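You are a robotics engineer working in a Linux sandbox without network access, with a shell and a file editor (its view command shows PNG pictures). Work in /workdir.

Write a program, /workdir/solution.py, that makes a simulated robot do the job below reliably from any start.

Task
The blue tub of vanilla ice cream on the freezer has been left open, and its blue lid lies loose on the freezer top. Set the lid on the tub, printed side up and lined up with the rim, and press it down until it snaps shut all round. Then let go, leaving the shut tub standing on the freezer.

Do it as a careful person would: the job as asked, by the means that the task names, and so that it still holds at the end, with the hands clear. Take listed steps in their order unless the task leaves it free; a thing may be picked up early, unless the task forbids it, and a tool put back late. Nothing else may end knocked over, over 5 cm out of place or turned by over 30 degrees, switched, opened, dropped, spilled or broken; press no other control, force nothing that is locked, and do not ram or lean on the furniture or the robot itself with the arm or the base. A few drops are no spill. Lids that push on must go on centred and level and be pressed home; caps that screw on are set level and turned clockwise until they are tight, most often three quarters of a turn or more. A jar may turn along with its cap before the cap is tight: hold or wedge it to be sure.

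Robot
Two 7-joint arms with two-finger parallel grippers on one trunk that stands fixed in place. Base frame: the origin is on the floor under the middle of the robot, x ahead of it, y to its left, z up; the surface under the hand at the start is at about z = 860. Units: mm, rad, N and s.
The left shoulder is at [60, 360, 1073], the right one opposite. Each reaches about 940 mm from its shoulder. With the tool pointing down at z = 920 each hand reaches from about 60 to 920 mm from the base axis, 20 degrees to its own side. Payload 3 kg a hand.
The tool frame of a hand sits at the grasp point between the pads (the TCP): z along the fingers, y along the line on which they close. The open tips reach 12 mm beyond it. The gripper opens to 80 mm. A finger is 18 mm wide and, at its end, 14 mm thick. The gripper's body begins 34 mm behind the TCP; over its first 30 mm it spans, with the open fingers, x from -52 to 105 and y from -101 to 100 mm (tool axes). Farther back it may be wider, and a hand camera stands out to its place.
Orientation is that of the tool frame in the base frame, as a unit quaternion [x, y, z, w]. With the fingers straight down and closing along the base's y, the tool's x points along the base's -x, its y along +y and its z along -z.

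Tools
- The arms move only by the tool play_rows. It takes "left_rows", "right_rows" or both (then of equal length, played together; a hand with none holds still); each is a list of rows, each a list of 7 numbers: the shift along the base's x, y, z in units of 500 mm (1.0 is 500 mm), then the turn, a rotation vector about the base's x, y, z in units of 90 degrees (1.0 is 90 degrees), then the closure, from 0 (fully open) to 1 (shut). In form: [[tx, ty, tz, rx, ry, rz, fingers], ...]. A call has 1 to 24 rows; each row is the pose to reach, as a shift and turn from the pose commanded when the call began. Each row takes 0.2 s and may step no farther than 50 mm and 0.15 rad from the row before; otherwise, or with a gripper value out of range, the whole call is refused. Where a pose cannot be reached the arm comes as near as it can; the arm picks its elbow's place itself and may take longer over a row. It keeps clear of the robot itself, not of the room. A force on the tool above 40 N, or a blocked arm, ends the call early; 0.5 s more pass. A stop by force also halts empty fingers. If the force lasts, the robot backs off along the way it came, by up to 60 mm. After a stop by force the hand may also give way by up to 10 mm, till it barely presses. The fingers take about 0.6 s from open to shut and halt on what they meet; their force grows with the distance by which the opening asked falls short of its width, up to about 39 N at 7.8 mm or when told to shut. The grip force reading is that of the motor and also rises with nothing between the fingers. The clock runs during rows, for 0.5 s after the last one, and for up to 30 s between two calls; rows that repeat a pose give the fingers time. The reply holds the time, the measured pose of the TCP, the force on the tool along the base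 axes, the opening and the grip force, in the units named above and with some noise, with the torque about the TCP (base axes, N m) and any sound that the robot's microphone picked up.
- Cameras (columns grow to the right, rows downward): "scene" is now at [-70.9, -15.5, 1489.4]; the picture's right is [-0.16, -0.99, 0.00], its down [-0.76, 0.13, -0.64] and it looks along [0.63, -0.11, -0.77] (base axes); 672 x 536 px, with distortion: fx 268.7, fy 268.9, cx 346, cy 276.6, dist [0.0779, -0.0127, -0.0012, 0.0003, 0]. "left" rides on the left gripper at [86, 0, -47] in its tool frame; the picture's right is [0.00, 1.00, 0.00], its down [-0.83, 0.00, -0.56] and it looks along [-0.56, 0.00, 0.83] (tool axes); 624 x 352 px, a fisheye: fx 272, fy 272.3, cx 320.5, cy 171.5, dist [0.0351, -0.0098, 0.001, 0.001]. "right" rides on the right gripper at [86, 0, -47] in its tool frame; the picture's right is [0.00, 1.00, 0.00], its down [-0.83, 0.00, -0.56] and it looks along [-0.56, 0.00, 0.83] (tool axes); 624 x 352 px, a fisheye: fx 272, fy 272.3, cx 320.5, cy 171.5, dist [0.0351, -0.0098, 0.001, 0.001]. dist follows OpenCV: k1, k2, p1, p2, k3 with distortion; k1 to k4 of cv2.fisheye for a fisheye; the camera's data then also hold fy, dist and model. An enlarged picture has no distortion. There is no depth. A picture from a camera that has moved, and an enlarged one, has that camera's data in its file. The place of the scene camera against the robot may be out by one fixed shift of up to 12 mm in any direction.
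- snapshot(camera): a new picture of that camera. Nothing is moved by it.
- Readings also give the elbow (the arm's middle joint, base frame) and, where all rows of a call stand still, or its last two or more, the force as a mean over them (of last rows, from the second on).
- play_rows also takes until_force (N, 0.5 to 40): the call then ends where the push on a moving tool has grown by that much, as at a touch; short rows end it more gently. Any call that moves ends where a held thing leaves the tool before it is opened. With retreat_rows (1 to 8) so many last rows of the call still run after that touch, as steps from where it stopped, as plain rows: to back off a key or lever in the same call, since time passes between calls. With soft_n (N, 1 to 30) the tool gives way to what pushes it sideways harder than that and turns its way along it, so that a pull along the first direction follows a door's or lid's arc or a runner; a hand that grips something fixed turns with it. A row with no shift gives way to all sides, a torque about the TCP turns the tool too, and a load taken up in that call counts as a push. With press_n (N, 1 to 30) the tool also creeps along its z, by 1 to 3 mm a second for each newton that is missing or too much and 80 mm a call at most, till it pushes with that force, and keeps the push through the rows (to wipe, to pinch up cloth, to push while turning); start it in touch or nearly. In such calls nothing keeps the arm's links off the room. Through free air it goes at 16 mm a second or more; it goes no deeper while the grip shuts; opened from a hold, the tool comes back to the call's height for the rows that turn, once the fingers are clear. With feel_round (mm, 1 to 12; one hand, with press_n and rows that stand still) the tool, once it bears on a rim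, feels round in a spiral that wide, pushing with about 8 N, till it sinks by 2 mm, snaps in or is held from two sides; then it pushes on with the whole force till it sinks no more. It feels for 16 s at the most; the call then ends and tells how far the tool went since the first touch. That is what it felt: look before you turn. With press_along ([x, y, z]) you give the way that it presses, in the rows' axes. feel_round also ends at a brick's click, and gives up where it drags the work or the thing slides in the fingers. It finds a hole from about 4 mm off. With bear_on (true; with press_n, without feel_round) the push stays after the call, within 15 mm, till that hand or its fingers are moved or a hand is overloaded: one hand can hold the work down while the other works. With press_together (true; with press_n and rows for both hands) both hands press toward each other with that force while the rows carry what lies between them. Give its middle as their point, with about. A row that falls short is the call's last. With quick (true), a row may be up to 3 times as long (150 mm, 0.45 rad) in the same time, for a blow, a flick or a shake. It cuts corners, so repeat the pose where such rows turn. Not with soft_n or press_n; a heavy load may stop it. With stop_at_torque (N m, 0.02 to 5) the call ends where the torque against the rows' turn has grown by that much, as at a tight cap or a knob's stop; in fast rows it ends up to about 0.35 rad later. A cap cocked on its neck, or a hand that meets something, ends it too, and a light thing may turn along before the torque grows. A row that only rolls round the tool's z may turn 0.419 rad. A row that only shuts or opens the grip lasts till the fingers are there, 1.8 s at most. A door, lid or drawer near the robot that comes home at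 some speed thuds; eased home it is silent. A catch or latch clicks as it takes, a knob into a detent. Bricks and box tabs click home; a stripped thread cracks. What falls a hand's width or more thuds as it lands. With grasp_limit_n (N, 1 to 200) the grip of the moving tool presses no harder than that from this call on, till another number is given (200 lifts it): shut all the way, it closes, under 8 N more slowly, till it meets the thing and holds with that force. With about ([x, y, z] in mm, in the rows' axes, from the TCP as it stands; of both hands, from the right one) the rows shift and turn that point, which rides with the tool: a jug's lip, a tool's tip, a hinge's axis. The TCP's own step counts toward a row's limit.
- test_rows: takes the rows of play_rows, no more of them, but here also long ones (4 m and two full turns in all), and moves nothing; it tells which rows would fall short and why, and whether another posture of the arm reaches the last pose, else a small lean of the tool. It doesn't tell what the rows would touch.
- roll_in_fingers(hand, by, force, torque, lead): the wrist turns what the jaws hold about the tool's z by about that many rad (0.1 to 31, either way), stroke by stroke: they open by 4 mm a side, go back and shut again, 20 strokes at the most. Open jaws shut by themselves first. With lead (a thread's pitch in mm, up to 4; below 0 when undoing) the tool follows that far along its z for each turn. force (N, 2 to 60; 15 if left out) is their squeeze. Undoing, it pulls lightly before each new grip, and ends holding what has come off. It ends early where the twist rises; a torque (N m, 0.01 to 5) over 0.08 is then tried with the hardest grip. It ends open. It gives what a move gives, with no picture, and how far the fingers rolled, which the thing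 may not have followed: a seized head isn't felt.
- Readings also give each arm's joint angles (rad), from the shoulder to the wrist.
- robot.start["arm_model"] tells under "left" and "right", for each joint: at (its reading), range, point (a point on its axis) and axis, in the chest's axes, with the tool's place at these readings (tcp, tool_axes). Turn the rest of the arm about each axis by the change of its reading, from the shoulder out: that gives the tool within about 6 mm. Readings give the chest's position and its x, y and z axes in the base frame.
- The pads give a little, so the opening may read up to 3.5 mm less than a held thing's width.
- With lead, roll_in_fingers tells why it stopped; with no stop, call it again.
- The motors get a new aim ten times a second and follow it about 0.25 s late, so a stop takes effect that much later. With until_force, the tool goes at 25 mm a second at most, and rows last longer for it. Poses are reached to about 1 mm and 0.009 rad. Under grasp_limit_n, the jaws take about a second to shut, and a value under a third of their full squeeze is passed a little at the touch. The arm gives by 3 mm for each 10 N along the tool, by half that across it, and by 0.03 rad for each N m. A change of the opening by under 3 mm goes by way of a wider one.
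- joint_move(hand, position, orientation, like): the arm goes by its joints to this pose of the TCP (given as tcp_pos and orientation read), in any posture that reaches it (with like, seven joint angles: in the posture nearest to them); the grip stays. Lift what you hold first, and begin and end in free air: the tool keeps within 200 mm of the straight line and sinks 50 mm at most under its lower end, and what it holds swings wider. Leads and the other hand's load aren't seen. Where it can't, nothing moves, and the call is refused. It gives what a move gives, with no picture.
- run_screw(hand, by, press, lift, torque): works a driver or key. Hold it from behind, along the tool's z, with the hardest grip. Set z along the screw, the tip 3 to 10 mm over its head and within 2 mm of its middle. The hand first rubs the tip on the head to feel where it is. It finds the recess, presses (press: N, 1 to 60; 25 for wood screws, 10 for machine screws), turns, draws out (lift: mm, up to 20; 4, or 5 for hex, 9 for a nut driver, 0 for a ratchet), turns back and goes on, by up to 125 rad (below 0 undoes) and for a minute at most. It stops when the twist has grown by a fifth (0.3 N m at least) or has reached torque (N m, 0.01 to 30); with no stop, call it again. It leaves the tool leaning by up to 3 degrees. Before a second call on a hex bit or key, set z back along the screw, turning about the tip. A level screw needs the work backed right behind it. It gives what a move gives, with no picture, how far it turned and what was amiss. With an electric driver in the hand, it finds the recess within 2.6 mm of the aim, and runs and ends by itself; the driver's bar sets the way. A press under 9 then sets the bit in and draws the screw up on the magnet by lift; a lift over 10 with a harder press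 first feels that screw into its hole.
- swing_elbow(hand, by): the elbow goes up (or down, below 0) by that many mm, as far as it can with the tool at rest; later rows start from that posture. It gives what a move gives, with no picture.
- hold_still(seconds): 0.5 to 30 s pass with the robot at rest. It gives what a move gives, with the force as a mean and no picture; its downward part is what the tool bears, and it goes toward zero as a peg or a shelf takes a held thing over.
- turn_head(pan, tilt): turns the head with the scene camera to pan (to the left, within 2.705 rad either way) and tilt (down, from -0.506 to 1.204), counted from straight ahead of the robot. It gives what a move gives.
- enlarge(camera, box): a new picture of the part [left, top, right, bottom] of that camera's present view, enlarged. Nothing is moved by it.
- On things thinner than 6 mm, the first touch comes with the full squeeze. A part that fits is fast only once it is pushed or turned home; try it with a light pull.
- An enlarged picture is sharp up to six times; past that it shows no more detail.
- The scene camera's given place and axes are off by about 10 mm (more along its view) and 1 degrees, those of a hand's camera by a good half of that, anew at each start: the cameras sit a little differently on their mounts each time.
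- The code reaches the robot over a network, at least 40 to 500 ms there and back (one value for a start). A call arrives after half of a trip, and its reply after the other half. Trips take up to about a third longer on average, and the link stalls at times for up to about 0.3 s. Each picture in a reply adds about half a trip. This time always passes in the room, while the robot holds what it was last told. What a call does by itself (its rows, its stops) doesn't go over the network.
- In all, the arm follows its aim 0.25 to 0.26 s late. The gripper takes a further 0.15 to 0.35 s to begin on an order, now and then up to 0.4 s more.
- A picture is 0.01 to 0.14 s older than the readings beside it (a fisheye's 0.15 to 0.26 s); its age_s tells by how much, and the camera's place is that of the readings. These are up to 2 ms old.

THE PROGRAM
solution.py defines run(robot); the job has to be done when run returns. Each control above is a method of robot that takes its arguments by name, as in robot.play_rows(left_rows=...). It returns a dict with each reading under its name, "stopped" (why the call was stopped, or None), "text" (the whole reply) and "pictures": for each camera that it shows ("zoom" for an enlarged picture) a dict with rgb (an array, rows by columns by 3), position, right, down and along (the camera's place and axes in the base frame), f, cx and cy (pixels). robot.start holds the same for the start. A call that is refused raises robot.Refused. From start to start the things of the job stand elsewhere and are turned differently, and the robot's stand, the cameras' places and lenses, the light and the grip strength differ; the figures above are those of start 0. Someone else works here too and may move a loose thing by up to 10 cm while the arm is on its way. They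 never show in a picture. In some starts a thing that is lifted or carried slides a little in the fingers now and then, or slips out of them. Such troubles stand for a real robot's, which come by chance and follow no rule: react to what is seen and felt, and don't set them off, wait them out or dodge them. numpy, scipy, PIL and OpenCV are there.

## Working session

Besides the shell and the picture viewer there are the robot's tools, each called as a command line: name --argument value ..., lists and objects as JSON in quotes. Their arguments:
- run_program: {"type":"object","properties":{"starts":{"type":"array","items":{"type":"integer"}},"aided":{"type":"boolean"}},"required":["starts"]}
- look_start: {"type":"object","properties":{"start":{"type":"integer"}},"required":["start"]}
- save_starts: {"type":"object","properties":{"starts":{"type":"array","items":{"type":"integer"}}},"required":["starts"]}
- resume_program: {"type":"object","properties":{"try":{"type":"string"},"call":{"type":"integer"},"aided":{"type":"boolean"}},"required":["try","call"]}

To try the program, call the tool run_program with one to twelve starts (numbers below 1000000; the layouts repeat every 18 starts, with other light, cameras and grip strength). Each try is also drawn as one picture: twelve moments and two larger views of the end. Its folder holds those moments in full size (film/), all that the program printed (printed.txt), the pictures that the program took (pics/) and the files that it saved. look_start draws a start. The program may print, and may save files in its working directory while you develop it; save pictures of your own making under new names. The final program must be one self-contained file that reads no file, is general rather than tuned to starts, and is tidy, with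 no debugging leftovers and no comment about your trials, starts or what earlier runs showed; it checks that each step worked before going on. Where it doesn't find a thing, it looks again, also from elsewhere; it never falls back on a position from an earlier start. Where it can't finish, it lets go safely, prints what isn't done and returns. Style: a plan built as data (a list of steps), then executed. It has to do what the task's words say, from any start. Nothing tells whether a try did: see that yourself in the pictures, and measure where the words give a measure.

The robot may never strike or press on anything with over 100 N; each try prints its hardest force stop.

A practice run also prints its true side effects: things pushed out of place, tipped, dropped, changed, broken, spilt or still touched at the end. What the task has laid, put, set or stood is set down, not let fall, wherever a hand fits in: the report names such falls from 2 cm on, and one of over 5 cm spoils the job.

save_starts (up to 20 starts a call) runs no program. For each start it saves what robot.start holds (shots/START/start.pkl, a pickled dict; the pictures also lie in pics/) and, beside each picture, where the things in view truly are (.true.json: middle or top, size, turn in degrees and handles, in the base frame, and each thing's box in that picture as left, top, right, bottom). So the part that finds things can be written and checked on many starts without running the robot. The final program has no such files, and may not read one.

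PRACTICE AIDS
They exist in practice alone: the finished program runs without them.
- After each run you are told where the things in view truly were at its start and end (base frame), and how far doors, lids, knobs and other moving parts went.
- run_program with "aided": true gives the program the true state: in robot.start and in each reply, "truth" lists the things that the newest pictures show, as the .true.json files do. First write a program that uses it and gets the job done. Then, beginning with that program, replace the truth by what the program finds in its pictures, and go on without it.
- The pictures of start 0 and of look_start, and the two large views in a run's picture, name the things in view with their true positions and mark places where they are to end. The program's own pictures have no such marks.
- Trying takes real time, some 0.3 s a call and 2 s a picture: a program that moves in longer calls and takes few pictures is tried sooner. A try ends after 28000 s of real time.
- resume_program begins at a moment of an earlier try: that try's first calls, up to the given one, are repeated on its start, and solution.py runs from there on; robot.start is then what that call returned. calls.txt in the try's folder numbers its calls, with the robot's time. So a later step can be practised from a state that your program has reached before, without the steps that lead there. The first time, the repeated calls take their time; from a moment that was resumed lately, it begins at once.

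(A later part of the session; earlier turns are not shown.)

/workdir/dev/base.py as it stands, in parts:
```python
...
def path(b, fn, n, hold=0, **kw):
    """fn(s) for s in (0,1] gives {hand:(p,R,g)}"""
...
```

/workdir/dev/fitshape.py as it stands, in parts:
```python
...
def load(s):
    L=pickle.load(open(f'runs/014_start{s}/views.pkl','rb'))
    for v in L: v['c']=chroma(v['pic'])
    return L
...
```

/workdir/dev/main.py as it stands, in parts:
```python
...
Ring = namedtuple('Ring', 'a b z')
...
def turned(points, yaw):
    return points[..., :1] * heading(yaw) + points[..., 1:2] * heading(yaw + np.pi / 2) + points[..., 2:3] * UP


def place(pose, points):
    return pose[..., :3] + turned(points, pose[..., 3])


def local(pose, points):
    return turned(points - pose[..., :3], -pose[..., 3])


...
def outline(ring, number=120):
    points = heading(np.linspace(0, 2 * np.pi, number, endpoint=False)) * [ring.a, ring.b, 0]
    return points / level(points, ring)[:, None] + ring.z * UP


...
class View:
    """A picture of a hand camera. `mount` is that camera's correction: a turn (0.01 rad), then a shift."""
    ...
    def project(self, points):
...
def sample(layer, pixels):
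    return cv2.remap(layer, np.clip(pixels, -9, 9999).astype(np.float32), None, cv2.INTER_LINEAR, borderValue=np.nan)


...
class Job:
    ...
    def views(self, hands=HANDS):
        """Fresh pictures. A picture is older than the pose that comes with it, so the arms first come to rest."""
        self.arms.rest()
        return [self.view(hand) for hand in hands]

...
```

run_program --starts '[3,4,8]' --aided true

```text
start 3: the program ran to its end; ended at 300 s after 220 calls; force stops 0; side effects: none; picture: runs/020_start3/film.png
truly, at the start (base frame, mm): ice cream tub middle [692.0, 168.0, 905.0], turned 68.0 degrees; lid middle [700.0, -150.0, 865.0], turned -90.0 degrees
truly, at the end (base frame, mm): ice cream tub middle [692.0, 169.0, 905.0], turned 67.0 degrees; lid middle [692.0, 169.0, 949.0], turned -114.0 degrees
truly, parts that move: left chest thermostat dial turns from 0 (shut) to 180 (open) degrees: 90 at the start, 90 to 90 on the way, 90 at the end; left freezer lid turns from 0 (shut) to 56 (open) degrees: -0 at the start, -0 to -0 on the way, -0 at the end; left carton flap turns from 0 (shut) to 190 (open) degrees: 234.1 at the start, 234.1 to 234.1 on the way, 234.1 at the end
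1 | tub [692.0, 169.0] 67.0 | Fz 0.2 sq 7.2 handz 86.4 snapped False
   >> spiral: lid-tub [-1.5 -1.7] yaw -2 z [949.0, 962.0] tilt 1 | tub [692.0, 169.0] 67.0 | Fz -0.2 sq 7.8 handz 86.0 snapped False
   >> up: lid-tub [-1.5 -1.7] yaw -2 z [972.0, 987.0] tilt 1 | tub [692.0, 169.0] 67.0 | Fz 0.8 sq 7.5 handz 110.2 snapped False
   held [691.1, 168.7, 165.1, 66.6]  err [0.1, -0.3, -1.9, -0.4]
   note tub [691.5, 168.5, -0.2, 66.5]  err [-0.5, -0.5, -0.2, -0.5]
ERR (-4, 0, 0)
   >> above: lid-tub [-4.1 -0.6] yaw 0 z [954.0, 968.0] tilt 1 | tub [692.0, 169.0] 67.0 | Fz -0.2 sq 8.6 handz 91.4 snapped False
   >> down: lid-tub [-4.5  0.3] yaw 0 z [949.0, 962.0] tilt 1 | tub [692.0, 169.0] 67.0 | Fz 0.6 sq 7.8 handz 85.6 snapped False
   >> spiral: lid-tub [-4.5  0.3] yaw 0 z [949.0, 964.0] tilt 1 | tub [692.0, 169.0] 67.0 | Fz -0.1 sq 6.9 handz 85.7 snapped False
   >> up: lid-tub [-5.4 -0.1] yaw 0 z [974.0, 988.0] tilt 1 | tub [692.0, 169.0] 67.0 | Fz 0.8 sq 5.6 handz 110.2 snapped False
   held [691.1, 168.3, 164.6, 66.8]  err [0.1, 0.3, -4.4, -0.2]
   note tub [691.3, 168.7, -0.2, 66.6]  err [-0.7, -0.3, -0.2, -0.4]
ERR (0, -4, 0)
   >> above: lid-tub [-0.7 -3.5] yaw 0 z [955.0, 970.0] tilt 2 | tub [692.0, 169.0] 67.0 | Fz -0.2 sq 7.1 handz 91.8 snapped False
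   >> down: lid-tub [-1.2 -4.9] yaw 0 z [950.0, 963.0] tilt 1 | tub [692.0, 169.0] 67.0 | Fz -0.7 sq 7.8 handz 85.6 snapped False
   >> spiral: lid-tub [-1.6 -3.9] yaw 0 z [950.0, 964.0] tilt 1 | tub [692.0, 169.0] 67.0 | Fz -0.1 sq 7.2 handz 85.6 snapped False
   >> up: lid-tub [-2.1 -5.2] yaw 0 z [972.0, 989.0] tilt 2 | tub [692.0, 169.0] 67.0 | Fz 0.9 sq 7.5 handz 109.6 snapped False
   held [691.6, 169.3, 164.3, 66.8]  err [-0.4, 0.3, -4.7, -0.2]
   note tub [691.4, 168.9, -0.2, 66.6]  err [-0.6, -0.1, -0.2, -0.4]
ERR (0, 0, -4)
   >> above: lid-tub [0. 0.] yaw -4 z [954.0, 971.0] tilt 2 | tub [692.0, 169.0] 67.0 | Fz -0.3 sq 8.9 handz 90.8 snapped False
   >> down: lid-tub [-1.3  0.5] yaw -4 z [949.0, 966.0] tilt 2 | tub [692.0, 169.0] 67.0 | Fz -0.3 sq 7.0 handz 85.6 snapped False
   >> spiral: lid-tub [-0.9 -0.4] yaw -4 z [950.0, 966.0] tilt 2 | tub [692.0, 169.0] 67.0 | Fz 0.5 sq 7.5 handz 85.6 snapped False
   >> up: lid-tub [-0.9 -0.4] yaw -4 z [974.0, 991.0] tilt 2 | tub [692.0, 169.0] 67.0 | Fz 0.8 sq 6.6 handz 110.1 snapped False
   held [691.3, 169.0, 114.1, 66.7]  err [0.3, -0.0, -3.9, -0.3]
   note lid [692.1, 168.5, 85.4, 66.5]  err [0.1, 0.5, -3.6, -0.5]
== end t=295.0 call=219 cpu=9

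start 4: the program ran to its end; ended at 306 s after 215 calls; force stops 0; side effects: none; picture: runs/020_start4/film.png
truly, at the start (base frame, mm): ice cream tub middle [623.0, 139.0, 905.0], turned 45.0 degrees; lid middle [650.0, -150.0, 865.0], turned -90.0 degrees
truly, at the end (base frame, mm): ice cream tub middle [614.0, 139.0, 905.0], turned 41.0 degrees; lid middle [607.0, 128.0, 954.0], turned -127.0 degrees
truly, parts that move: left chest thermostat dial turns from 0 (shut) to 180 (open) degrees: 90 at the start, 90 to 90 on the way, 90 at the end; left freezer lid turns from 0 (shut) to 56 (open) degrees: -0 at the start, -0 to -0 on the way, -0 at the end; left carton flap turns from 0 (shut) to 190 (open) degrees: 234.1 at the start, 234.1 to 234.1 on the way, 234.1 at the end
 z [949.0, 959.0] tilt 0 | tub [620.0, 133.0] 44.0 | Fz 2.9 sq 8.0 handz 86.6 snapped False
   >> spiral: lid-tub [-4.2 -4.2] yaw -3 z [947.0, 960.0] tilt 1 | tub [618.0, 134.0] 45.0 | Fz 0.1 sq 7.7 handz 85.5 snapped False
   >> up: lid-tub [-3.5 -3.5] yaw -3 z [971.0, 984.0] tilt 1 | tub [618.0, 134.0] 45.0 | Fz 0.7 sq 7.7 handz 109.6 snapped False
   held [618.7, 132.9, 165.3, 44.2]  err [0.7, 0.9, -1.7, 0.2]
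   note tub [617.3, 133.2, -0.0, 44.6]  err [-0.7, -0.8, -0.0, -0.4]
ERR (-4, 0, 0)
   >> above: lid-tub [-6.4 -0.7] yaw -1 z [953.0, 967.0] tilt 1 | tub [618.0, 134.0] 45.0 | Fz -0.2 sq 7.2 handz 91.2 snapped False
   >> down: lid-tub [-5.7  0. ] yaw -1 z [947.0, 961.0] tilt 1 | tub [618.0, 134.0] 45.0 | Fz -0.5 sq 6.4 handz 86.0 snapped False
   >> spiral: lid-tub [-4.9 -2.2] yaw 0 z [946.0, 963.0] tilt 2 | tub [616.0, 135.0] 44.0 | Fz 0.2 sq 8.5 handz 85.7 snapped False
   >> up: lid-tub [-4.9 -2.2] yaw 0 z [970.0, 985.0] tilt 2 | tub [616.0, 135.0] 44.0 | Fz 0.6 sq 7.5 handz 109.2 snapped False
   held [617.2, 132.8, 165.7, 44.3]  err [0.2, 0.8, -1.3, 0.3]
   note tub [614.9, 134.2, 0.0, 43.8]  err [-1.1, -0.8, 0.0, -0.2]
ERR (0, -4, 0)
   >> above: lid-tub [-2.1 -3.6] yaw 0 z [952.0, 968.0] tilt 2 | tub [616.0, 135.0] 44.0 | Fz -0.6 sq 8.2 handz 91.7 snapped False
   >> down: lid-tub [-2.1 -3.6] yaw -1 z [946.0, 963.0] tilt 2 | tub [616.0, 135.0] 44.0 | Fz 0.2 sq 8.6 handz 85.7 snapped False
   >> spiral: lid-tub [-2.8 -4.3] yaw -1 z [945.0, 964.0] tilt 3 | tub [616.0, 136.0] 44.0 | Fz 0.1 sq 8.2 handz 85.1 snapped False
   >> up: lid-tub [-2. -5.] yaw -1 z [971.0, 989.0] tilt 3 | tub [616.0, 136.0] 44.0 | Fz 0.3 sq 7.8 handz 110.8 snapped False
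   held [614.8, 134.1, 165.0, 43.8]  err [0.8, 0.1, -1.0, 0.8]
   note tub [614.8, 134.7, 0.0, 43.6]  err [-1.2, -1.3, 0.0, -0.4]
ERR (0, 0, -4)
   >> above: lid-tub [-2.8 -0. ] yaw -5 z [951.0, 971.0] tilt 4 | tub [616.0, 136.0] 44.0 | Fz -0.1 sq 8.0 handz 91.4 snapped False
   >> down: lid-tub [-2.1 -0.7] yaw -5 z [948.0, 966.0] tilt 3 | tub [616.0, 136.0] 44.0 | Fz 4.2 sq 10.4 handz 87.8 snapped False
   >> spiral: lid-tub [-2.6 -3. ] yaw -2 z [948.0, 966.0] tilt 2 | tub [614.0, 139.0] 41.0 | Fz -0.4 sq 8.7 handz 85.8 snapped False
   >> up: lid-tub [-2.6 -3. ] yaw -2 z [973.0, 989.0] tilt 2 | tub [614.0, 139.0] 41.0 | Fz 0.3 sq 8.6 handz 110.2 snapped False
   held [614.9, 134.5, 114.7, 43.5]  err [0.9, 0.5, -1.3, 0.5]
Could not exp: the tub is no longer under the lid
== end t=298.0 call=212 cpu=9

start 8: the program ran to its end; ended at 425 s after 254 calls; force stops 0; side effects: none; picture: runs/020_start8/film.png
truly, at the start (base frame, mm): ice cream tub middle [667.0, 48.0, 905.0], turned -6.0 degrees; lid middle [700.0, -150.0, 865.0], turned -90.0 degrees; left carton flap middle [974.0, -498.0, 1020.0], turned to 234.1 degrees (shut 0.0, open 190.0)
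truly, at the end (base frame, mm): ice cream tub middle [583.0, 44.0, 905.0], turned -7.0 degrees; lid middle [581.0, 52.0, 953.0], turned -2.0 degrees
truly, parts that move: left carton flap turns from 0 (shut) to 190 (open) degrees: 234.1 at the start, 234.1 to 234.1 on the way, 234.1 at the end; left chest thermostat dial turns from 0 (shut) to 180 (open) degrees: 90 at the start, 90 to 90 on the way, 90 at the end; left freezer lid turns from 0 (shut) to 56 (open) degrees: -0 at the start, -0 to -0 on the way, -0 at the end; front carton flap turns from 0 (shut) to 190 (open) degrees: 255.9 at the start, 255.9 to 255.9 on the way, 255.9 at the end
lse
   >> down: lid-tub [3.6 3.5] yaw -2 z [949.0, 962.0] tilt 1 | tub [583.0, 44.0] -7.0 | Fz 0.1 sq 7.9 handz 85.8 snapped False
   >> spiral: lid-tub [4.7 2.6] yaw -2 z [949.0, 961.0] tilt 1 | tub [583.0, 44.0] -7.0 | Fz -0.1 sq 6.3 handz 85.4 snapped False
   >> up: lid-tub [3.6 3.5] yaw -2 z [973.0, 987.0] tilt 2 | tub [583.0, 44.0] -7.0 | Fz 1.0 sq 7.3 handz 110.1 snapped False
   held [582.9, 43.9, 164.9, -7.0]  err [-2.1, -1.1, -4.1, -0.0]
   note tub [583.6, 44.8, 0.1, 172.6]  err [0.6, 0.8, 0.1, -0.4]
ERR (-4, 0, 0)
   >> above: lid-tub [6.9 0.9] yaw -1 z [955.0, 968.0] tilt 1 | tub [583.0, 44.0] -7.0 | Fz -0.5 sq 8.0 handz 92.0 snapped False
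   >> down: lid-tub [5.7 2.7] yaw -1 z [949.0, 961.0] tilt 1 | tub [583.0, 44.0] -7.0 | Fz 0.3 sq 7.9 handz 85.1 snapped False
   >> spiral: lid-tub [6.8 1.8] yaw -1 z [949.0, 962.0] tilt 1 | tub [583.0, 44.0] -7.0 | Fz 0.6 sq 6.9 handz 85.4 snapped False
   >> up: lid-tub [6.8 1.8] yaw -1 z [973.0, 986.0] tilt 1 | tub [583.0, 44.0] -7.0 | Fz 0.7 sq 7.7 handz 109.7 snapped False
   held [583.4, 45.1, 163.4, -6.7]  err [-1.6, -0.9, -4.6, 0.3]
   note tub [583.5, 45.0, 0.1, 172.5]  err [0.5, 1.0, 0.1, -0.5]
ERR (0, -4, 0)
   >> above: lid-tub [2.2 6.3] yaw -1 z [955.0, 967.0] tilt 1 | tub [583.0, 44.0] -7.0 | Fz -0.3 sq 7.5 handz 91.1 snapped False
   >> down: lid-tub [2.4 5.3] yaw 0 z [951.0, 962.0] tilt 0 | tub [583.0, 44.0] -7.0 | Fz -0.1 sq 5.6 handz 86.3 snapped False
   >> spiral: lid-tub [2.4 5.3] yaw 0 z [950.0, 963.0] tilt 1 | tub [583.0, 44.0] -7.0 | Fz -0.4 sq 6.6 handz 86.9 snapped False
   >> up: lid-tub [1.4 5.2] yaw 0 z [972.0, 986.0] tilt 2 | tub [583.0, 44.0] -7.0 | Fz 0.5 sq 8.8 handz 108.6 snapped False
   held [584.7, 45.1, 165.8, -7.8]  err [-2.3, -0.9, -3.2, 0.2]
   note tub [583.5, 44.7, 0.1, 172.7]  err [0.5, 0.7, 0.1, -0.3]
ERR (0, 0, -4)
   >> above: lid-tub [2.9 1.4] yaw -5 z [955.0, 969.0] tilt 2 | tub [583.0, 44.0] -7.0 | Fz -0.3 sq 8.3 handz 91.9 snapped False
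   >> down: lid-tub [0.9 1.1] yaw -4 z [950.0, 963.0] tilt 1 | tub [583.0, 44.0] -7.0 | Fz 0.2 sq 8.5 handz 86.0 snapped False
   >> spiral: lid-tub [0.7 2.1] yaw -4 z [949.0, 963.0] tilt 2 | tub [583.0, 44.0] -7.0 | Fz -0.0 sq 8.7 handz 85.6 snapped False
   >> up: lid-tub [-0.2  2. ] yaw -4 z [973.0, 987.0] tilt 1 | tub [583.0, 44.0] -7.0 | Fz 0.8 sq 7.8 handz 109.8 snapped False
   held [584.4, 45.0, 113.6, -7.5]  err [-1.6, -0.0, -3.4, 0.5]
Could not exp: the tub is no longer under the lid
== end t=418.9 call=252 cpu=12
```

```bash
cd /workdir; for s in 3 4 8; do echo "#### $s"; grep -v "^   note tub" runs/020_start$s/printed.txt | cut -c1-170 | sed 's/ snapped False//' | head -52; done
```

```text
#### 3
== find the things t=0 call=0 cpu=1
   note lid [705.9, -154.0, -15.9, 90.2] 
   note lid [699.9, -147.0, -12.4, 90.8] 
== calibrate the cameras t=0 call=0 cpu=2
   note lid [699.5, -150.1, -0.5, 89.9]  err [-0.5, -0.1, -0.5, -0.1]
   mounts {'left': [0.4, 0.1, -0.8, -2.0, 4.0, -8.2], 'right': [0.3, 0.7, -1.6, -0.1, 4.6, -6.2]} 13
== survey the freezer top t=49.0 call=32 cpu=6
   ledge ([499.6, 8.9, -0.5, 0.0], 266.0)
   touch -0.2
   note lid [699.6, -150.1, -0.2, 89.9]  err [-0.4, -0.1, -0.2, -0.1]
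   mounts {'left': [0.3, 0.1, -0.8, -2.1, 4.3, -8.4], 'right': [0.3, 0.7, -1.6, -0.2, 5.0, -6.4]} 13
== make room t=59.9 call=36 cpu=7
   note lid [699.7, -150.2, -0.2, 89.7]  err [-0.3, -0.2, -0.2, -0.3]
   push ('right', 0, 4, [654.7, -150.0, -0.2, 89.7])
   note lid [654.7, -150.0, -0.2, 89.7]  err [-0.3, -1.0, -0.2, -0.3]
   note lid [654.7, -149.2, -0.2, 89.5]  err [-0.3, -0.2, -0.2, -0.5]
   push None
== take the lid t=83.0 call=49 cpu=7
   close True grip 0 gap -2.8 F 6.8 slack 0.37 offset [-0.13, 0.03, -5.05, 0.2] dz -0.0
   held [692.2, 167.9, 164.8, 68.1]  err [-0.8, -0.1, 0.8, 0.1]
ERR (0, 0, 0)
   >> above: lid-tub [-0.9 -0.4] yaw 0 z [951.0, 962.0] tilt 0 | tub [692.0, 168.0] 68.0 | Fz 0.0 sq 8.3 handz 91.3
   >> down: lid-tub [ 0.4 -0.9] yaw 0 z [946.0, 957.0] tilt 0 | tub [691.0, 167.0] 68.0 | Fz -0.0 sq 9.6 handz 86.0
   >> spiral: lid-tub [-0.4  0.9] yaw 1 z [946.0, 956.0] tilt 0 | tub [693.0, 167.0] 67.0 | Fz -0.3 sq 8.4 handz 85.9
   >> up: lid-tub [0. 0.] yaw 1 z [970.0, 980.0] tilt 0 | tub [692.0, 167.0] 67.0 | Fz 0.6 sq 9.0 handz 109.3
   held [691.9, 168.6, 165.4, 68.1]  err [-0.1, -0.4, -0.6, 0.1]
ERR (2.5, 0, 0)
   >> above: lid-tub [ 2.6 -1.1] yaw 0 z [952.0, 962.0] tilt 0 | tub [692.0, 167.0] 67.0 | Fz -0.3 sq 8.2 handz 91.7
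   >> down: lid-tub [3.2 0.3] yaw 0 z [946.0, 959.0] tilt 1 | tub [692.0, 167.0] 67.0 | Fz 3.6 sq 8.2 handz 86.7
   >> spiral: lid-tub [0. 0.] yaw 1 z [946.0, 958.0] tilt 1 | tub [694.0, 169.0] 67.0 | Fz -0.1 sq 8.0 handz 85.6
   >> up: lid-tub [-0.4  0.9] yaw 1 z [970.0, 982.0] tilt 1 | tub [694.0, 169.0] 67.0 | Fz 0.9 sq 8.1 handz 109.7
   held [692.1, 167.9, 164.2, 67.1]  err [0.1, -0.1, -1.8, 0.1]
ERR (0, 2.5, 0)
   >> above: lid-tub [0.7 3.5] yaw 0 z [954.0, 964.0] tilt 0 | tub [694.0, 169.0] 67.0 | Fz -0.2 sq 8.8 handz 92.3
   >> down: lid-tub [-0.3  3.2] yaw 0 z [945.0, 961.0] tilt 2 | tub [694.0, 169.0] 67.0 | Fz 3.5 sq 7.5 handz 86.3
   >> spiral: lid-tub [1.5 1.7] yaw 0 z [945.0, 960.0] tilt 2 | tub [692.0, 169.0] 67.0 | Fz -0.1 sq 9.1 handz 84.8
   >> up: lid-tub [0.5 1.3] yaw 0 z [970.0, 985.0] tilt 2 | tub [692.0, 169.0] 67.0 | Fz 1.4 sq 8.6 handz 109.8
   held [693.9, 169.9, 164.7, 66.8]  err [-0.1, -0.1, -0.3, -0.2]
ERR (0, 0, 2.5)
   >> above: lid-tub [0. 0.] yaw 3 z [952.0, 966.0] tilt 2 | tub [692.0, 169.0] 67.0 | Fz -0.3 sq 8.3 handz 91.3
   >> down: lid-tub [0. 0.] yaw 3 z [949.0, 961.0] tilt 1 | tub [692.0, 169.0] 67.0 | Fz 2.4 sq 8.1 handz 86.7
   >> spiral: lid-tub [0. 0.] yaw 2 z [949.0, 961.0] tilt 1 | tub [692.0, 169.0] 67.0 | Fz -0.0 sq 6.5 handz 86.1
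   >> up: lid-tub [0.9 0.4] yaw 2 z [974.0, 985.0] tilt 1 | tub [692.0, 169.0] 67.0 | Fz 1.0 sq 7.1 handz 110.4
   held [690.8, 169.7, 164.1, 66.6]  err [-0.2, -0.3, -2.9, -0.4]
ERR (-2, -2, -2)
   >> above: lid-tub [-2.4 -2.1] yaw -2 z [955.0, 966.0] tilt 1 | tub [692.0, 169.0] 67.0 | Fz 0.2 sq 7.7 handz 91.7
   >> down: lid-tub [-2.4 -2.1] yaw -2 z [949.0, 961.0] tilt 1 | tub [692.0, 169.0] 67.0 | Fz 0.2 sq 7.2 handz 86.4
   >> spiral: lid-tub [-1.5 -1.7] yaw -2 z [949.0, 962.0] tilt 1 | tub [692.0, 169.0] 67.0 | Fz -0.2 sq 7.8 handz 86.0
   >> up: lid-tub [-1.5 -1.7] yaw -2 z [972.0, 987.0] tilt 1 | tub [692.0, 169.0] 67.0 | Fz 0.8 sq 7.5 handz 110.2
   held [691.1, 168.7, 165.1, 66.6]  err [0.1, -0.3, -1.9, -0.4]
ERR (-4, 0, 0)
   >> above: lid-tub [-4.1 -0.6] yaw 0 z [954.0, 968.0] tilt 1 | tub [692.0, 169.0] 67.0 | Fz -0.2 sq 8.6 handz 91.4
#### 4
== find the things t=0 call=0 cpu=1
   note lid [651.4, -171.5, 1.3, 90.0] 
   note lid [652.4, -158.0, -2.8, 89.5] 
== calibrate the cameras t=0 call=0 cpu=1
   note lid [649.4, -151.0, -0.0, 89.9]  err [-0.6, -1.0, -0.0, -0.1]
   mounts {'left': [-1.3, -1.3, 0.7, 4.6, -0.8, 2.1], 'right': [0.5, -0.5, 0.3, 5.3, -2.6, -3.1]} 13
== survey the freezer top t=49.3 call=32 cpu=5
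   ledge ([450.0, -6.5, -0.0, 0.0], 264.0)
   touch -0.04
   note lid [649.4, -150.9, -0.0, 89.8]  err [-0.6, -0.9, -0.0, -0.2]
   mounts {'left': [-1.3, -1.4, 0.8, 4.3, -0.6, 2.1], 'right': [0.5, -0.5, 0.3, 5.3, -2.6, -3.1]} 13
== make room t=60.0 call=36 cpu=6
   note lid [649.5, -151.0, -0.0, 89.7]  err [-0.5, -1.0, -0.0, -0.3]
   push ('right', 180, 6, [575.1, -157.5, -0.0, 108.4])
   note lid [575.1, -157.5, -0.0, 108.4]  err [-3.9, 3.5, -0.0, 3.4]
   note lid [578.1, -161.6, -0.0, 104.8]  err [-0.9, -0.6, -0.0, -0.2]
   push None
== take the lid t=96.2 call=51 cpu=7
   close True grip 0 gap -2.0 F 6.7 slack 0.27 offset [0.86, 0.04, -5.01, 0.29] dz -1.0
   held [621.8, 139.6, 165.1, 45.0]  err [0.8, 0.6, 0.1, -0.0]
ERR (0, 0, 0)
   >> above: lid-tub [-2.1 -0.7] yaw 0 z [951.0, 962.0] tilt 0 | tub [623.0, 139.0] 45.0 | Fz -0.7 sq 7.7 handz 91.2
   >> down: lid-tub [-1.4 -1.4] yaw 0 z [946.0, 959.0] tilt 1 | tub [623.0, 139.0] 45.0 | Fz 2.3 sq 8.4 handz 86.3
   >> spiral: lid-tub [-0.7  0.7] yaw 1 z [944.0, 958.0] tilt 1 | tub [624.0, 136.0] 44.0 | Fz 0.2 sq 5.9 handz 85.2
   >> up: lid-tub [-0.   1.4] yaw 1 z [969.0, 981.0] tilt 1 | tub [624.0, 136.0] 44.0 | Fz 0.9 sq 8.0 handz 109.3
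   held [621.9, 138.2, 165.5, 45.2]  err [-0.1, 0.2, -0.5, 0.2]
   held [623.1, 135.6, 165.1, 43.8]  err [0.1, 0.6, 0.1, -0.2]
ERR (2.5, 0, 0)
   >> above: lid-tub [0.7 0.7] yaw 0 z [952.0, 963.0] tilt 1 | tub [624.0, 136.0] 44.0 | Fz 0.0 sq 6.9 handz 91.6
   >> down: lid-tub [0.7 0.7] yaw 0 z [945.0, 956.0] tilt 1 | tub [624.0, 136.0] 44.0 | Fz -0.3 sq 8.6 handz 84.4
   >> up: lid-tub [0. 0.] yaw 0 z [970.0, 982.0] tilt 1 | tub [624.0, 136.0] 44.0 | Fz 0.2 sq 9.3 handz 110.1
   held [622.9, 136.2, 165.3, 44.0]  err [0.9, 0.2, 0.3, 0.0]
ERR (0, 2.5, 0)
   >> above: lid-tub [-1.5  2.8] yaw 0 z [952.0, 963.0] tilt 1 | tub [624.0, 136.0] 44.0 | Fz 0.2 sq 8.2 handz 91.2
   >> down: lid-tub [-1.5  2.8] yaw 0 z [949.0, 959.0] tilt 0 | tub [624.0, 136.0] 44.0 | Fz 3.4 sq 7.6 handz 87.8
   >> spiral: lid-tub [-0.   1.4] yaw 1 z [947.0, 959.0] tilt 1 | tub [621.0, 136.0] 43.0 | Fz 0.3 sq 7.9 handz 86.4
   >> up: lid-tub [-0.   1.4] yaw 1 z [971.0, 982.0] tilt 0 | tub [621.0, 136.0] 43.0 | Fz 0.7 sq 7.6 handz 109.8
   held [622.9, 135.9, 165.0, 43.8]  err [0.9, 0.9, -1.0, 0.8]
   held [620.3, 134.3, 164.8, 42.7]  err [0.3, 0.3, -2.2, 0.7]
ERR (0, 0, 2.5)
   >> above: lid-tub [-2.8 -0.1] yaw 2 z [953.0, 965.0] tilt 1 | tub [621.0, 136.0] 43.0 | Fz 0.2 sq 8.2 handz 91.9
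   >> down: lid-tub [-2.1 -0.8] yaw 2 z [949.0, 959.0] tilt 0 | tub [621.0, 136.0] 43.0 | Fz 4.4 sq 6.9 handz 86.7
   >> spiral: lid-tub [-0.   1.4] yaw 1 z [948.0, 958.0] tilt 1 | tub [620.0, 133.0] 44.0 | Fz 0.4 sq 7.2 handz 85.7
   >> up: lid-tub [-0.   1.4] yaw 1 z [971.0, 983.0] tilt 1 | tub [620.0, 133.0] 44.0 | Fz 0.5 sq 8.0 handz 109.7
   held [619.9, 134.6, 164.4, 42.8]  err [0.9, 0.6, -1.6, 0.8]
   held [618.3, 132.4, 164.9, 44.1]  err [0.3, 0.4, -1.1, 0.1]
ERR (-2, -2, -2)
   >> above: lid-tub [-4.2 -1.5] yaw -2 z [952.0, 965.0] tilt 1 | tub [620.0, 133.0] 44.0 | Fz 0.1 sq 9.1 handz 91.5
   >> down: lid-tub [-4.2 -1.5] yaw -2 z [949.0, 959.0] tilt 0 | tub [620.0, 133.0] 44.0 | Fz 2.9 sq 8.0 handz 86.6
   >> spiral: lid-tub [-4.2 -4.2] yaw -3 z [947.0, 960.0] tilt 1 | tub [618.0, 134.0] 45.0 | Fz 0.1 sq 7.7 handz 85.5
   >> up: lid-tub [-3.5 -3.5] yaw -3 z [971.0, 984.0] tilt 1 | tub [618.0, 134.0] 45.0 | Fz 0.7 sq 7.7 handz 109.6
   held [618.7, 132.9, 165.3, 44.2]  err [0.7, 0.9, -1.7, 0.2]
#### 8
== find the things t=0 call=0 cpu=1
   note lid [702.7, -146.1, 1.1, 89.8] 
== calibrate the cameras t=0 call=0 cpu=1
   note lid [700.8, -149.5, -0.8, 89.8]  err [0.8, 0.5, -0.8, -0.2]
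   mounts {'left': [0.4, -0.2, -0.6, 1.3, 1.7, -2.5], 'right': [0.3, 0.1, 0.0, -4.1, -3.8, -0.2]} 14
== survey the freezer top t=52.5 call=32 cpu=5
   ledge ([500.5, -50.7, -0.8, 0.0], 266.0)
   touch 0.06
   note lid [700.9, -149.6, 0.1, 89.8]  err [0.9, 0.4, 0.1, -0.2]
   mounts {'left': [0.4, -0.2, -0.7, 1.3, 2.5, -3.1], 'right': [0.2, 0.1, 0.1, -4.3, -3.0, -0.7]} 14
== make room t=64.3 call=36 cpu=6
   note lid [700.7, -149.9, 0.1, 89.7]  err [0.7, 0.1, 0.1, -0.3]
   push ('right', 0, 9, [587.2, -183.5, 0.1, 123.3])
   note lid [587.2, -183.5, 0.1, 123.3]  err [-7.8, 11.5, 0.1, 3.3]
   note lid [595.9, -194.8, 0.1, 119.4]  err [0.9, 0.2, 0.1, -0.6]
   push ('right', 74, 4, [577.4, -235.7, 0.1, 132.0])
   note lid [577.4, -235.7, 0.1, 132.0]  err [-0.6, 0.3, 0.1, 3.0]
   note lid [578.8, -235.5, 0.1, 128.9]  err [0.8, 0.5, 0.1, -0.1]
   push ('right', 84, 4, [590.2, -192.1, 0.1, 141.5])
   note lid [590.2, -192.1, 0.1, 141.5]  err [0.2, -0.1, 0.1, 1.5]
   note lid [590.8, -191.9, 0.1, 140.2]  err [0.8, 0.1, 0.1, 0.2]
   push None
== take the lid t=166.5 call=79 cpu=10
   close True grip 90 gap -1.8 F 6.6 slack 1.27 offset [-0.03, -0.55, -4.25, -0.24] dz -0.6
   held [666.9, 47.4, 165.1, -6.5]  err [-0.1, -0.6, 1.1, 0.5]
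ERR (0, 0, 0)
   >> above: lid-tub [90.  14.9] yaw -1 z [950.0, 962.0] tilt 1 | tub [578.0, 42.0] -5.0 | Fz -0.1 sq 7.7 handz 91.1
   >> down: lid-tub [90.  14.9] yaw -2 z [942.0, 961.0] tilt 3 | tub [578.0, 42.0] -5.0 | Fz 4.6 sq 9.1 handz 86.9
   >> spiral: lid-tub [91. 15.] yaw -2 z [939.0, 963.0] tilt 4 | tub [578.0, 42.0] -5.0 | Fz 0.2 sq 7.9 handz 86.0
   >> up: lid-tub [90.  14.9] yaw -2 z [965.0, 986.0] tilt 3 | tub [578.0, 42.0] -5.0 | Fz 1.1 sq 9.6 handz 110.6
   held [667.8, 49.6, 165.2, -5.5]  err [-1.2, -0.4, 4.2, -0.5]
   held [578.2, 43.7, 164.5, -4.9]  err [-0.8, -0.3, 4.5, 0.1]
ERR (2.5, 0, 0)
   >> above: lid-tub [-0.1  1. ] yaw 0 z [946.0, 967.0] tilt 3 | tub [578.0, 42.0] -5.0 | Fz -0.1 sq 7.8 handz 91.7
   >> down: lid-tub [-0.1  1. ] yaw 0 z [944.0, 960.0] tilt 2 | tub [578.0, 42.0] -5.0 | Fz 0.0 sq 6.5 handz 86.7
   >> spiral: lid-tub [1.9 1.2] yaw 1 z [944.0, 960.0] tilt 2 | tub [577.0, 42.0] -6.0 | Fz 0.2 sq 7.5 handz 86.5
   >> up: lid-tub [1.9 1.2] yaw 0 z [967.0, 986.0] tilt 3 | tub [577.0, 42.0] -6.0 | Fz 0.7 sq 8.2 handz 110.5
   held [578.1, 42.1, 164.4, -5.4]  err [-1.9, -0.9, 2.4, -0.4]
ERR (0, 2.5, 0)
   >> above: lid-tub [ 3.2 -1.7] yaw -1 z [949.0, 966.0] tilt 2 | tub [577.0, 42.0] -6.0 | Fz -0.1 sq 8.8 handz 91.3
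   >> down: lid-tub [ 3.1 -0.7] yaw 0 z [943.0, 961.0] tilt 2 | tub [577.0, 42.0] -6.0 | Fz 0.5 sq 6.5 handz 85.5
   >> spiral: lid-tub [1.9 1.2] yaw 1 z [944.0, 961.0] tilt 2 | tub [579.0, 40.0] -7.0 | Fz 0.1 sq 8.8 handz 85.4
   >> up: lid-tub [ 0.1 -1. ] yaw 1 z [969.0, 986.0] tilt 2 | tub [579.0, 40.0] -7.0 | Fz 0.4 sq 7.2 handz 110.6
   held [578.3, 42.6, 165.0, -6.3]  err [-1.7, -0.4, 2.0, -0.3]
   held [580.4, 40.8, 165.3, -7.2]  err [-1.6, -0.2, 2.3, -0.2]
ERR (0, 0, 2.5)
   >> above: lid-tub [2.7 2.4] yaw 2 z [950.0, 968.0] tilt 2 | tub [579.0, 40.0] -7.0 | Fz -0.4 sq 7.4 handz 91.8
   >> down: lid-tub [2.7 2.4] yaw 2 z [949.0, 959.0] tilt 0 | tub [579.0, 40.0] -7.0 | Fz 1.3 sq 7.1 handz 85.4
   >> spiral: lid-tub [-0.7 -2.1] yaw 1 z [948.0, 960.0] tilt 1 | tub [583.0, 44.0] -7.0 | Fz -0.3 sq 7.3 handz 84.6
   >> up: lid-tub [-0.7 -2.1] yaw 1 z [974.0, 984.0] tilt 0 | tub [583.0, 44.0] -7.0 | Fz 0.5 sq 7.0 handz 109.7
   held [580.7, 39.6, 165.9, -7.8]  err [-1.3, -0.4, -2.1, 0.2]
   held [583.9, 45.2, 165.0, -7.4]  err [-2.1, -0.8, -4.0, -0.4]
```

```bash
cd /workdir && cat > dev/t_wall.py <<'EOF'
import sys, pickle; sys.path.insert(0,'dev')
from main import *
def wall(foot,top,zs=np.arange(6,72,5.)):
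    return np.concatenate([outline(Ring(foot[0]+(top[0]-foot[0])*z/72,foot[1]+(top[1]-foot[1])*z/72,z),120) for z in zs])
def likeness(a,b,tub,pts):
    eye=local(tub,b.eye()); n=pts/[81,56,1e9]; n=np.sign(n)*abs(n)**3/[81,56,1]; n/=np.linalg.norm(n,axis=1)[:,None]
    d=eye-pts; d/=np.linalg.norm(d,axis=1)[:,None]; P=place(tub,pts[np.sum(n*d,1)>.25])[None]
    A,B=[np.array([sample(l,v.project(P))[0] for l in (v.tint,v.shade)]) for v in (a,b)]
    ok=np.isfinite(A+B).all(0); A,B=[(X[:,ok]-X[:,ok].mean(1,keepdims=True)).ravel() for X in (A,B)]
    return A@B/np.linalg.norm(A)/np.linalg.norm(B)
pairs=[]
for run in sys.argv[1:]:
    V=[v for v in pickle.load(open(run+'/views.pkl','rb')) if v['held'] is not None]
    for i in (0,1):
        a,b=V[-4+i],V[-2+i]; pairs.append((View(a['picture'],a['mount']),View(b['picture'],b['mount']),b['things']['tub']))
        print(run,a['held'][2],b['held'][2])
from scipy.optimize import minimize
r=minimize(lambda x:-np.mean([likeness(a,b,t,wall(x[:2],x[2:])) for a,b,t in pairs]),[70,47,78,53],method='Nelder-Mead',options=dict(xatol=.1,fatol=1e-4)); print(r.x,r.fun)
W=wall(r.x[:2],r.x[2:])
for a,b,t in pairs:
    out=[likeness(a,b,t,W)]
    for d in ((3,0),(0,3),(6,0),(0,6),(15,0),(0,15),(50,0),(0,50)):
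        pic=dict(b.picture); pic['position']=np.array(pic['position'])+turned(np.array([*d,0.]),t[3]); out.append(likeness(a,View(pic,b.mount),t,W))
    print(np.round(out,2))
EOF
python dev/t_wall.py runs/018_start1 runs/018_start5 runs/017_start3 runs/020_start3
```

```text
runs/018_start1 1025.1231964796893 973.6808700550597
runs/018_start1 1025.1231964796893 973.6808700550597
runs/018_start5 1024.3958734786509 974.4271897003683
runs/018_start5 1024.3958734786509 974.4271897003683
runs/017_start3 1024.9628926180796 973.4674785099689
runs/017_start3 1024.9628926180796 973.4674785099689
runs/020_start3 1024.2501747003184 974.085158061472
runs/020_start3 1024.2501747003184 974.085158061472
[70.9780787  47.08534602 78.79881779 54.83376446] -0.9838975667953491
[ 0.99  0.9   0.98  0.79  0.95  0.53  0.81 -0.14  0.31]
[0.96 0.76 0.59 0.63 0.31 0.4  0.13 0.24 0.15]
[ 0.99  0.9   0.97  0.8   0.95  0.53  0.82 -0.12  0.29]
[0.96 0.73 0.62 0.63 0.34 0.41 0.09 0.2  0.16]
[ 0.99  0.95  0.83  0.84  0.59  0.63  0.1   0.03 -0.12]
[0.99 0.97 0.89 0.93 0.74 0.66 0.37 0.37 0.02]
[ 0.99  0.93  0.83  0.86  0.59  0.6   0.11  0.05 -0.11]
[0.99 0.96 0.9  0.9  0.73 0.63 0.36 0.5  0.02]
```

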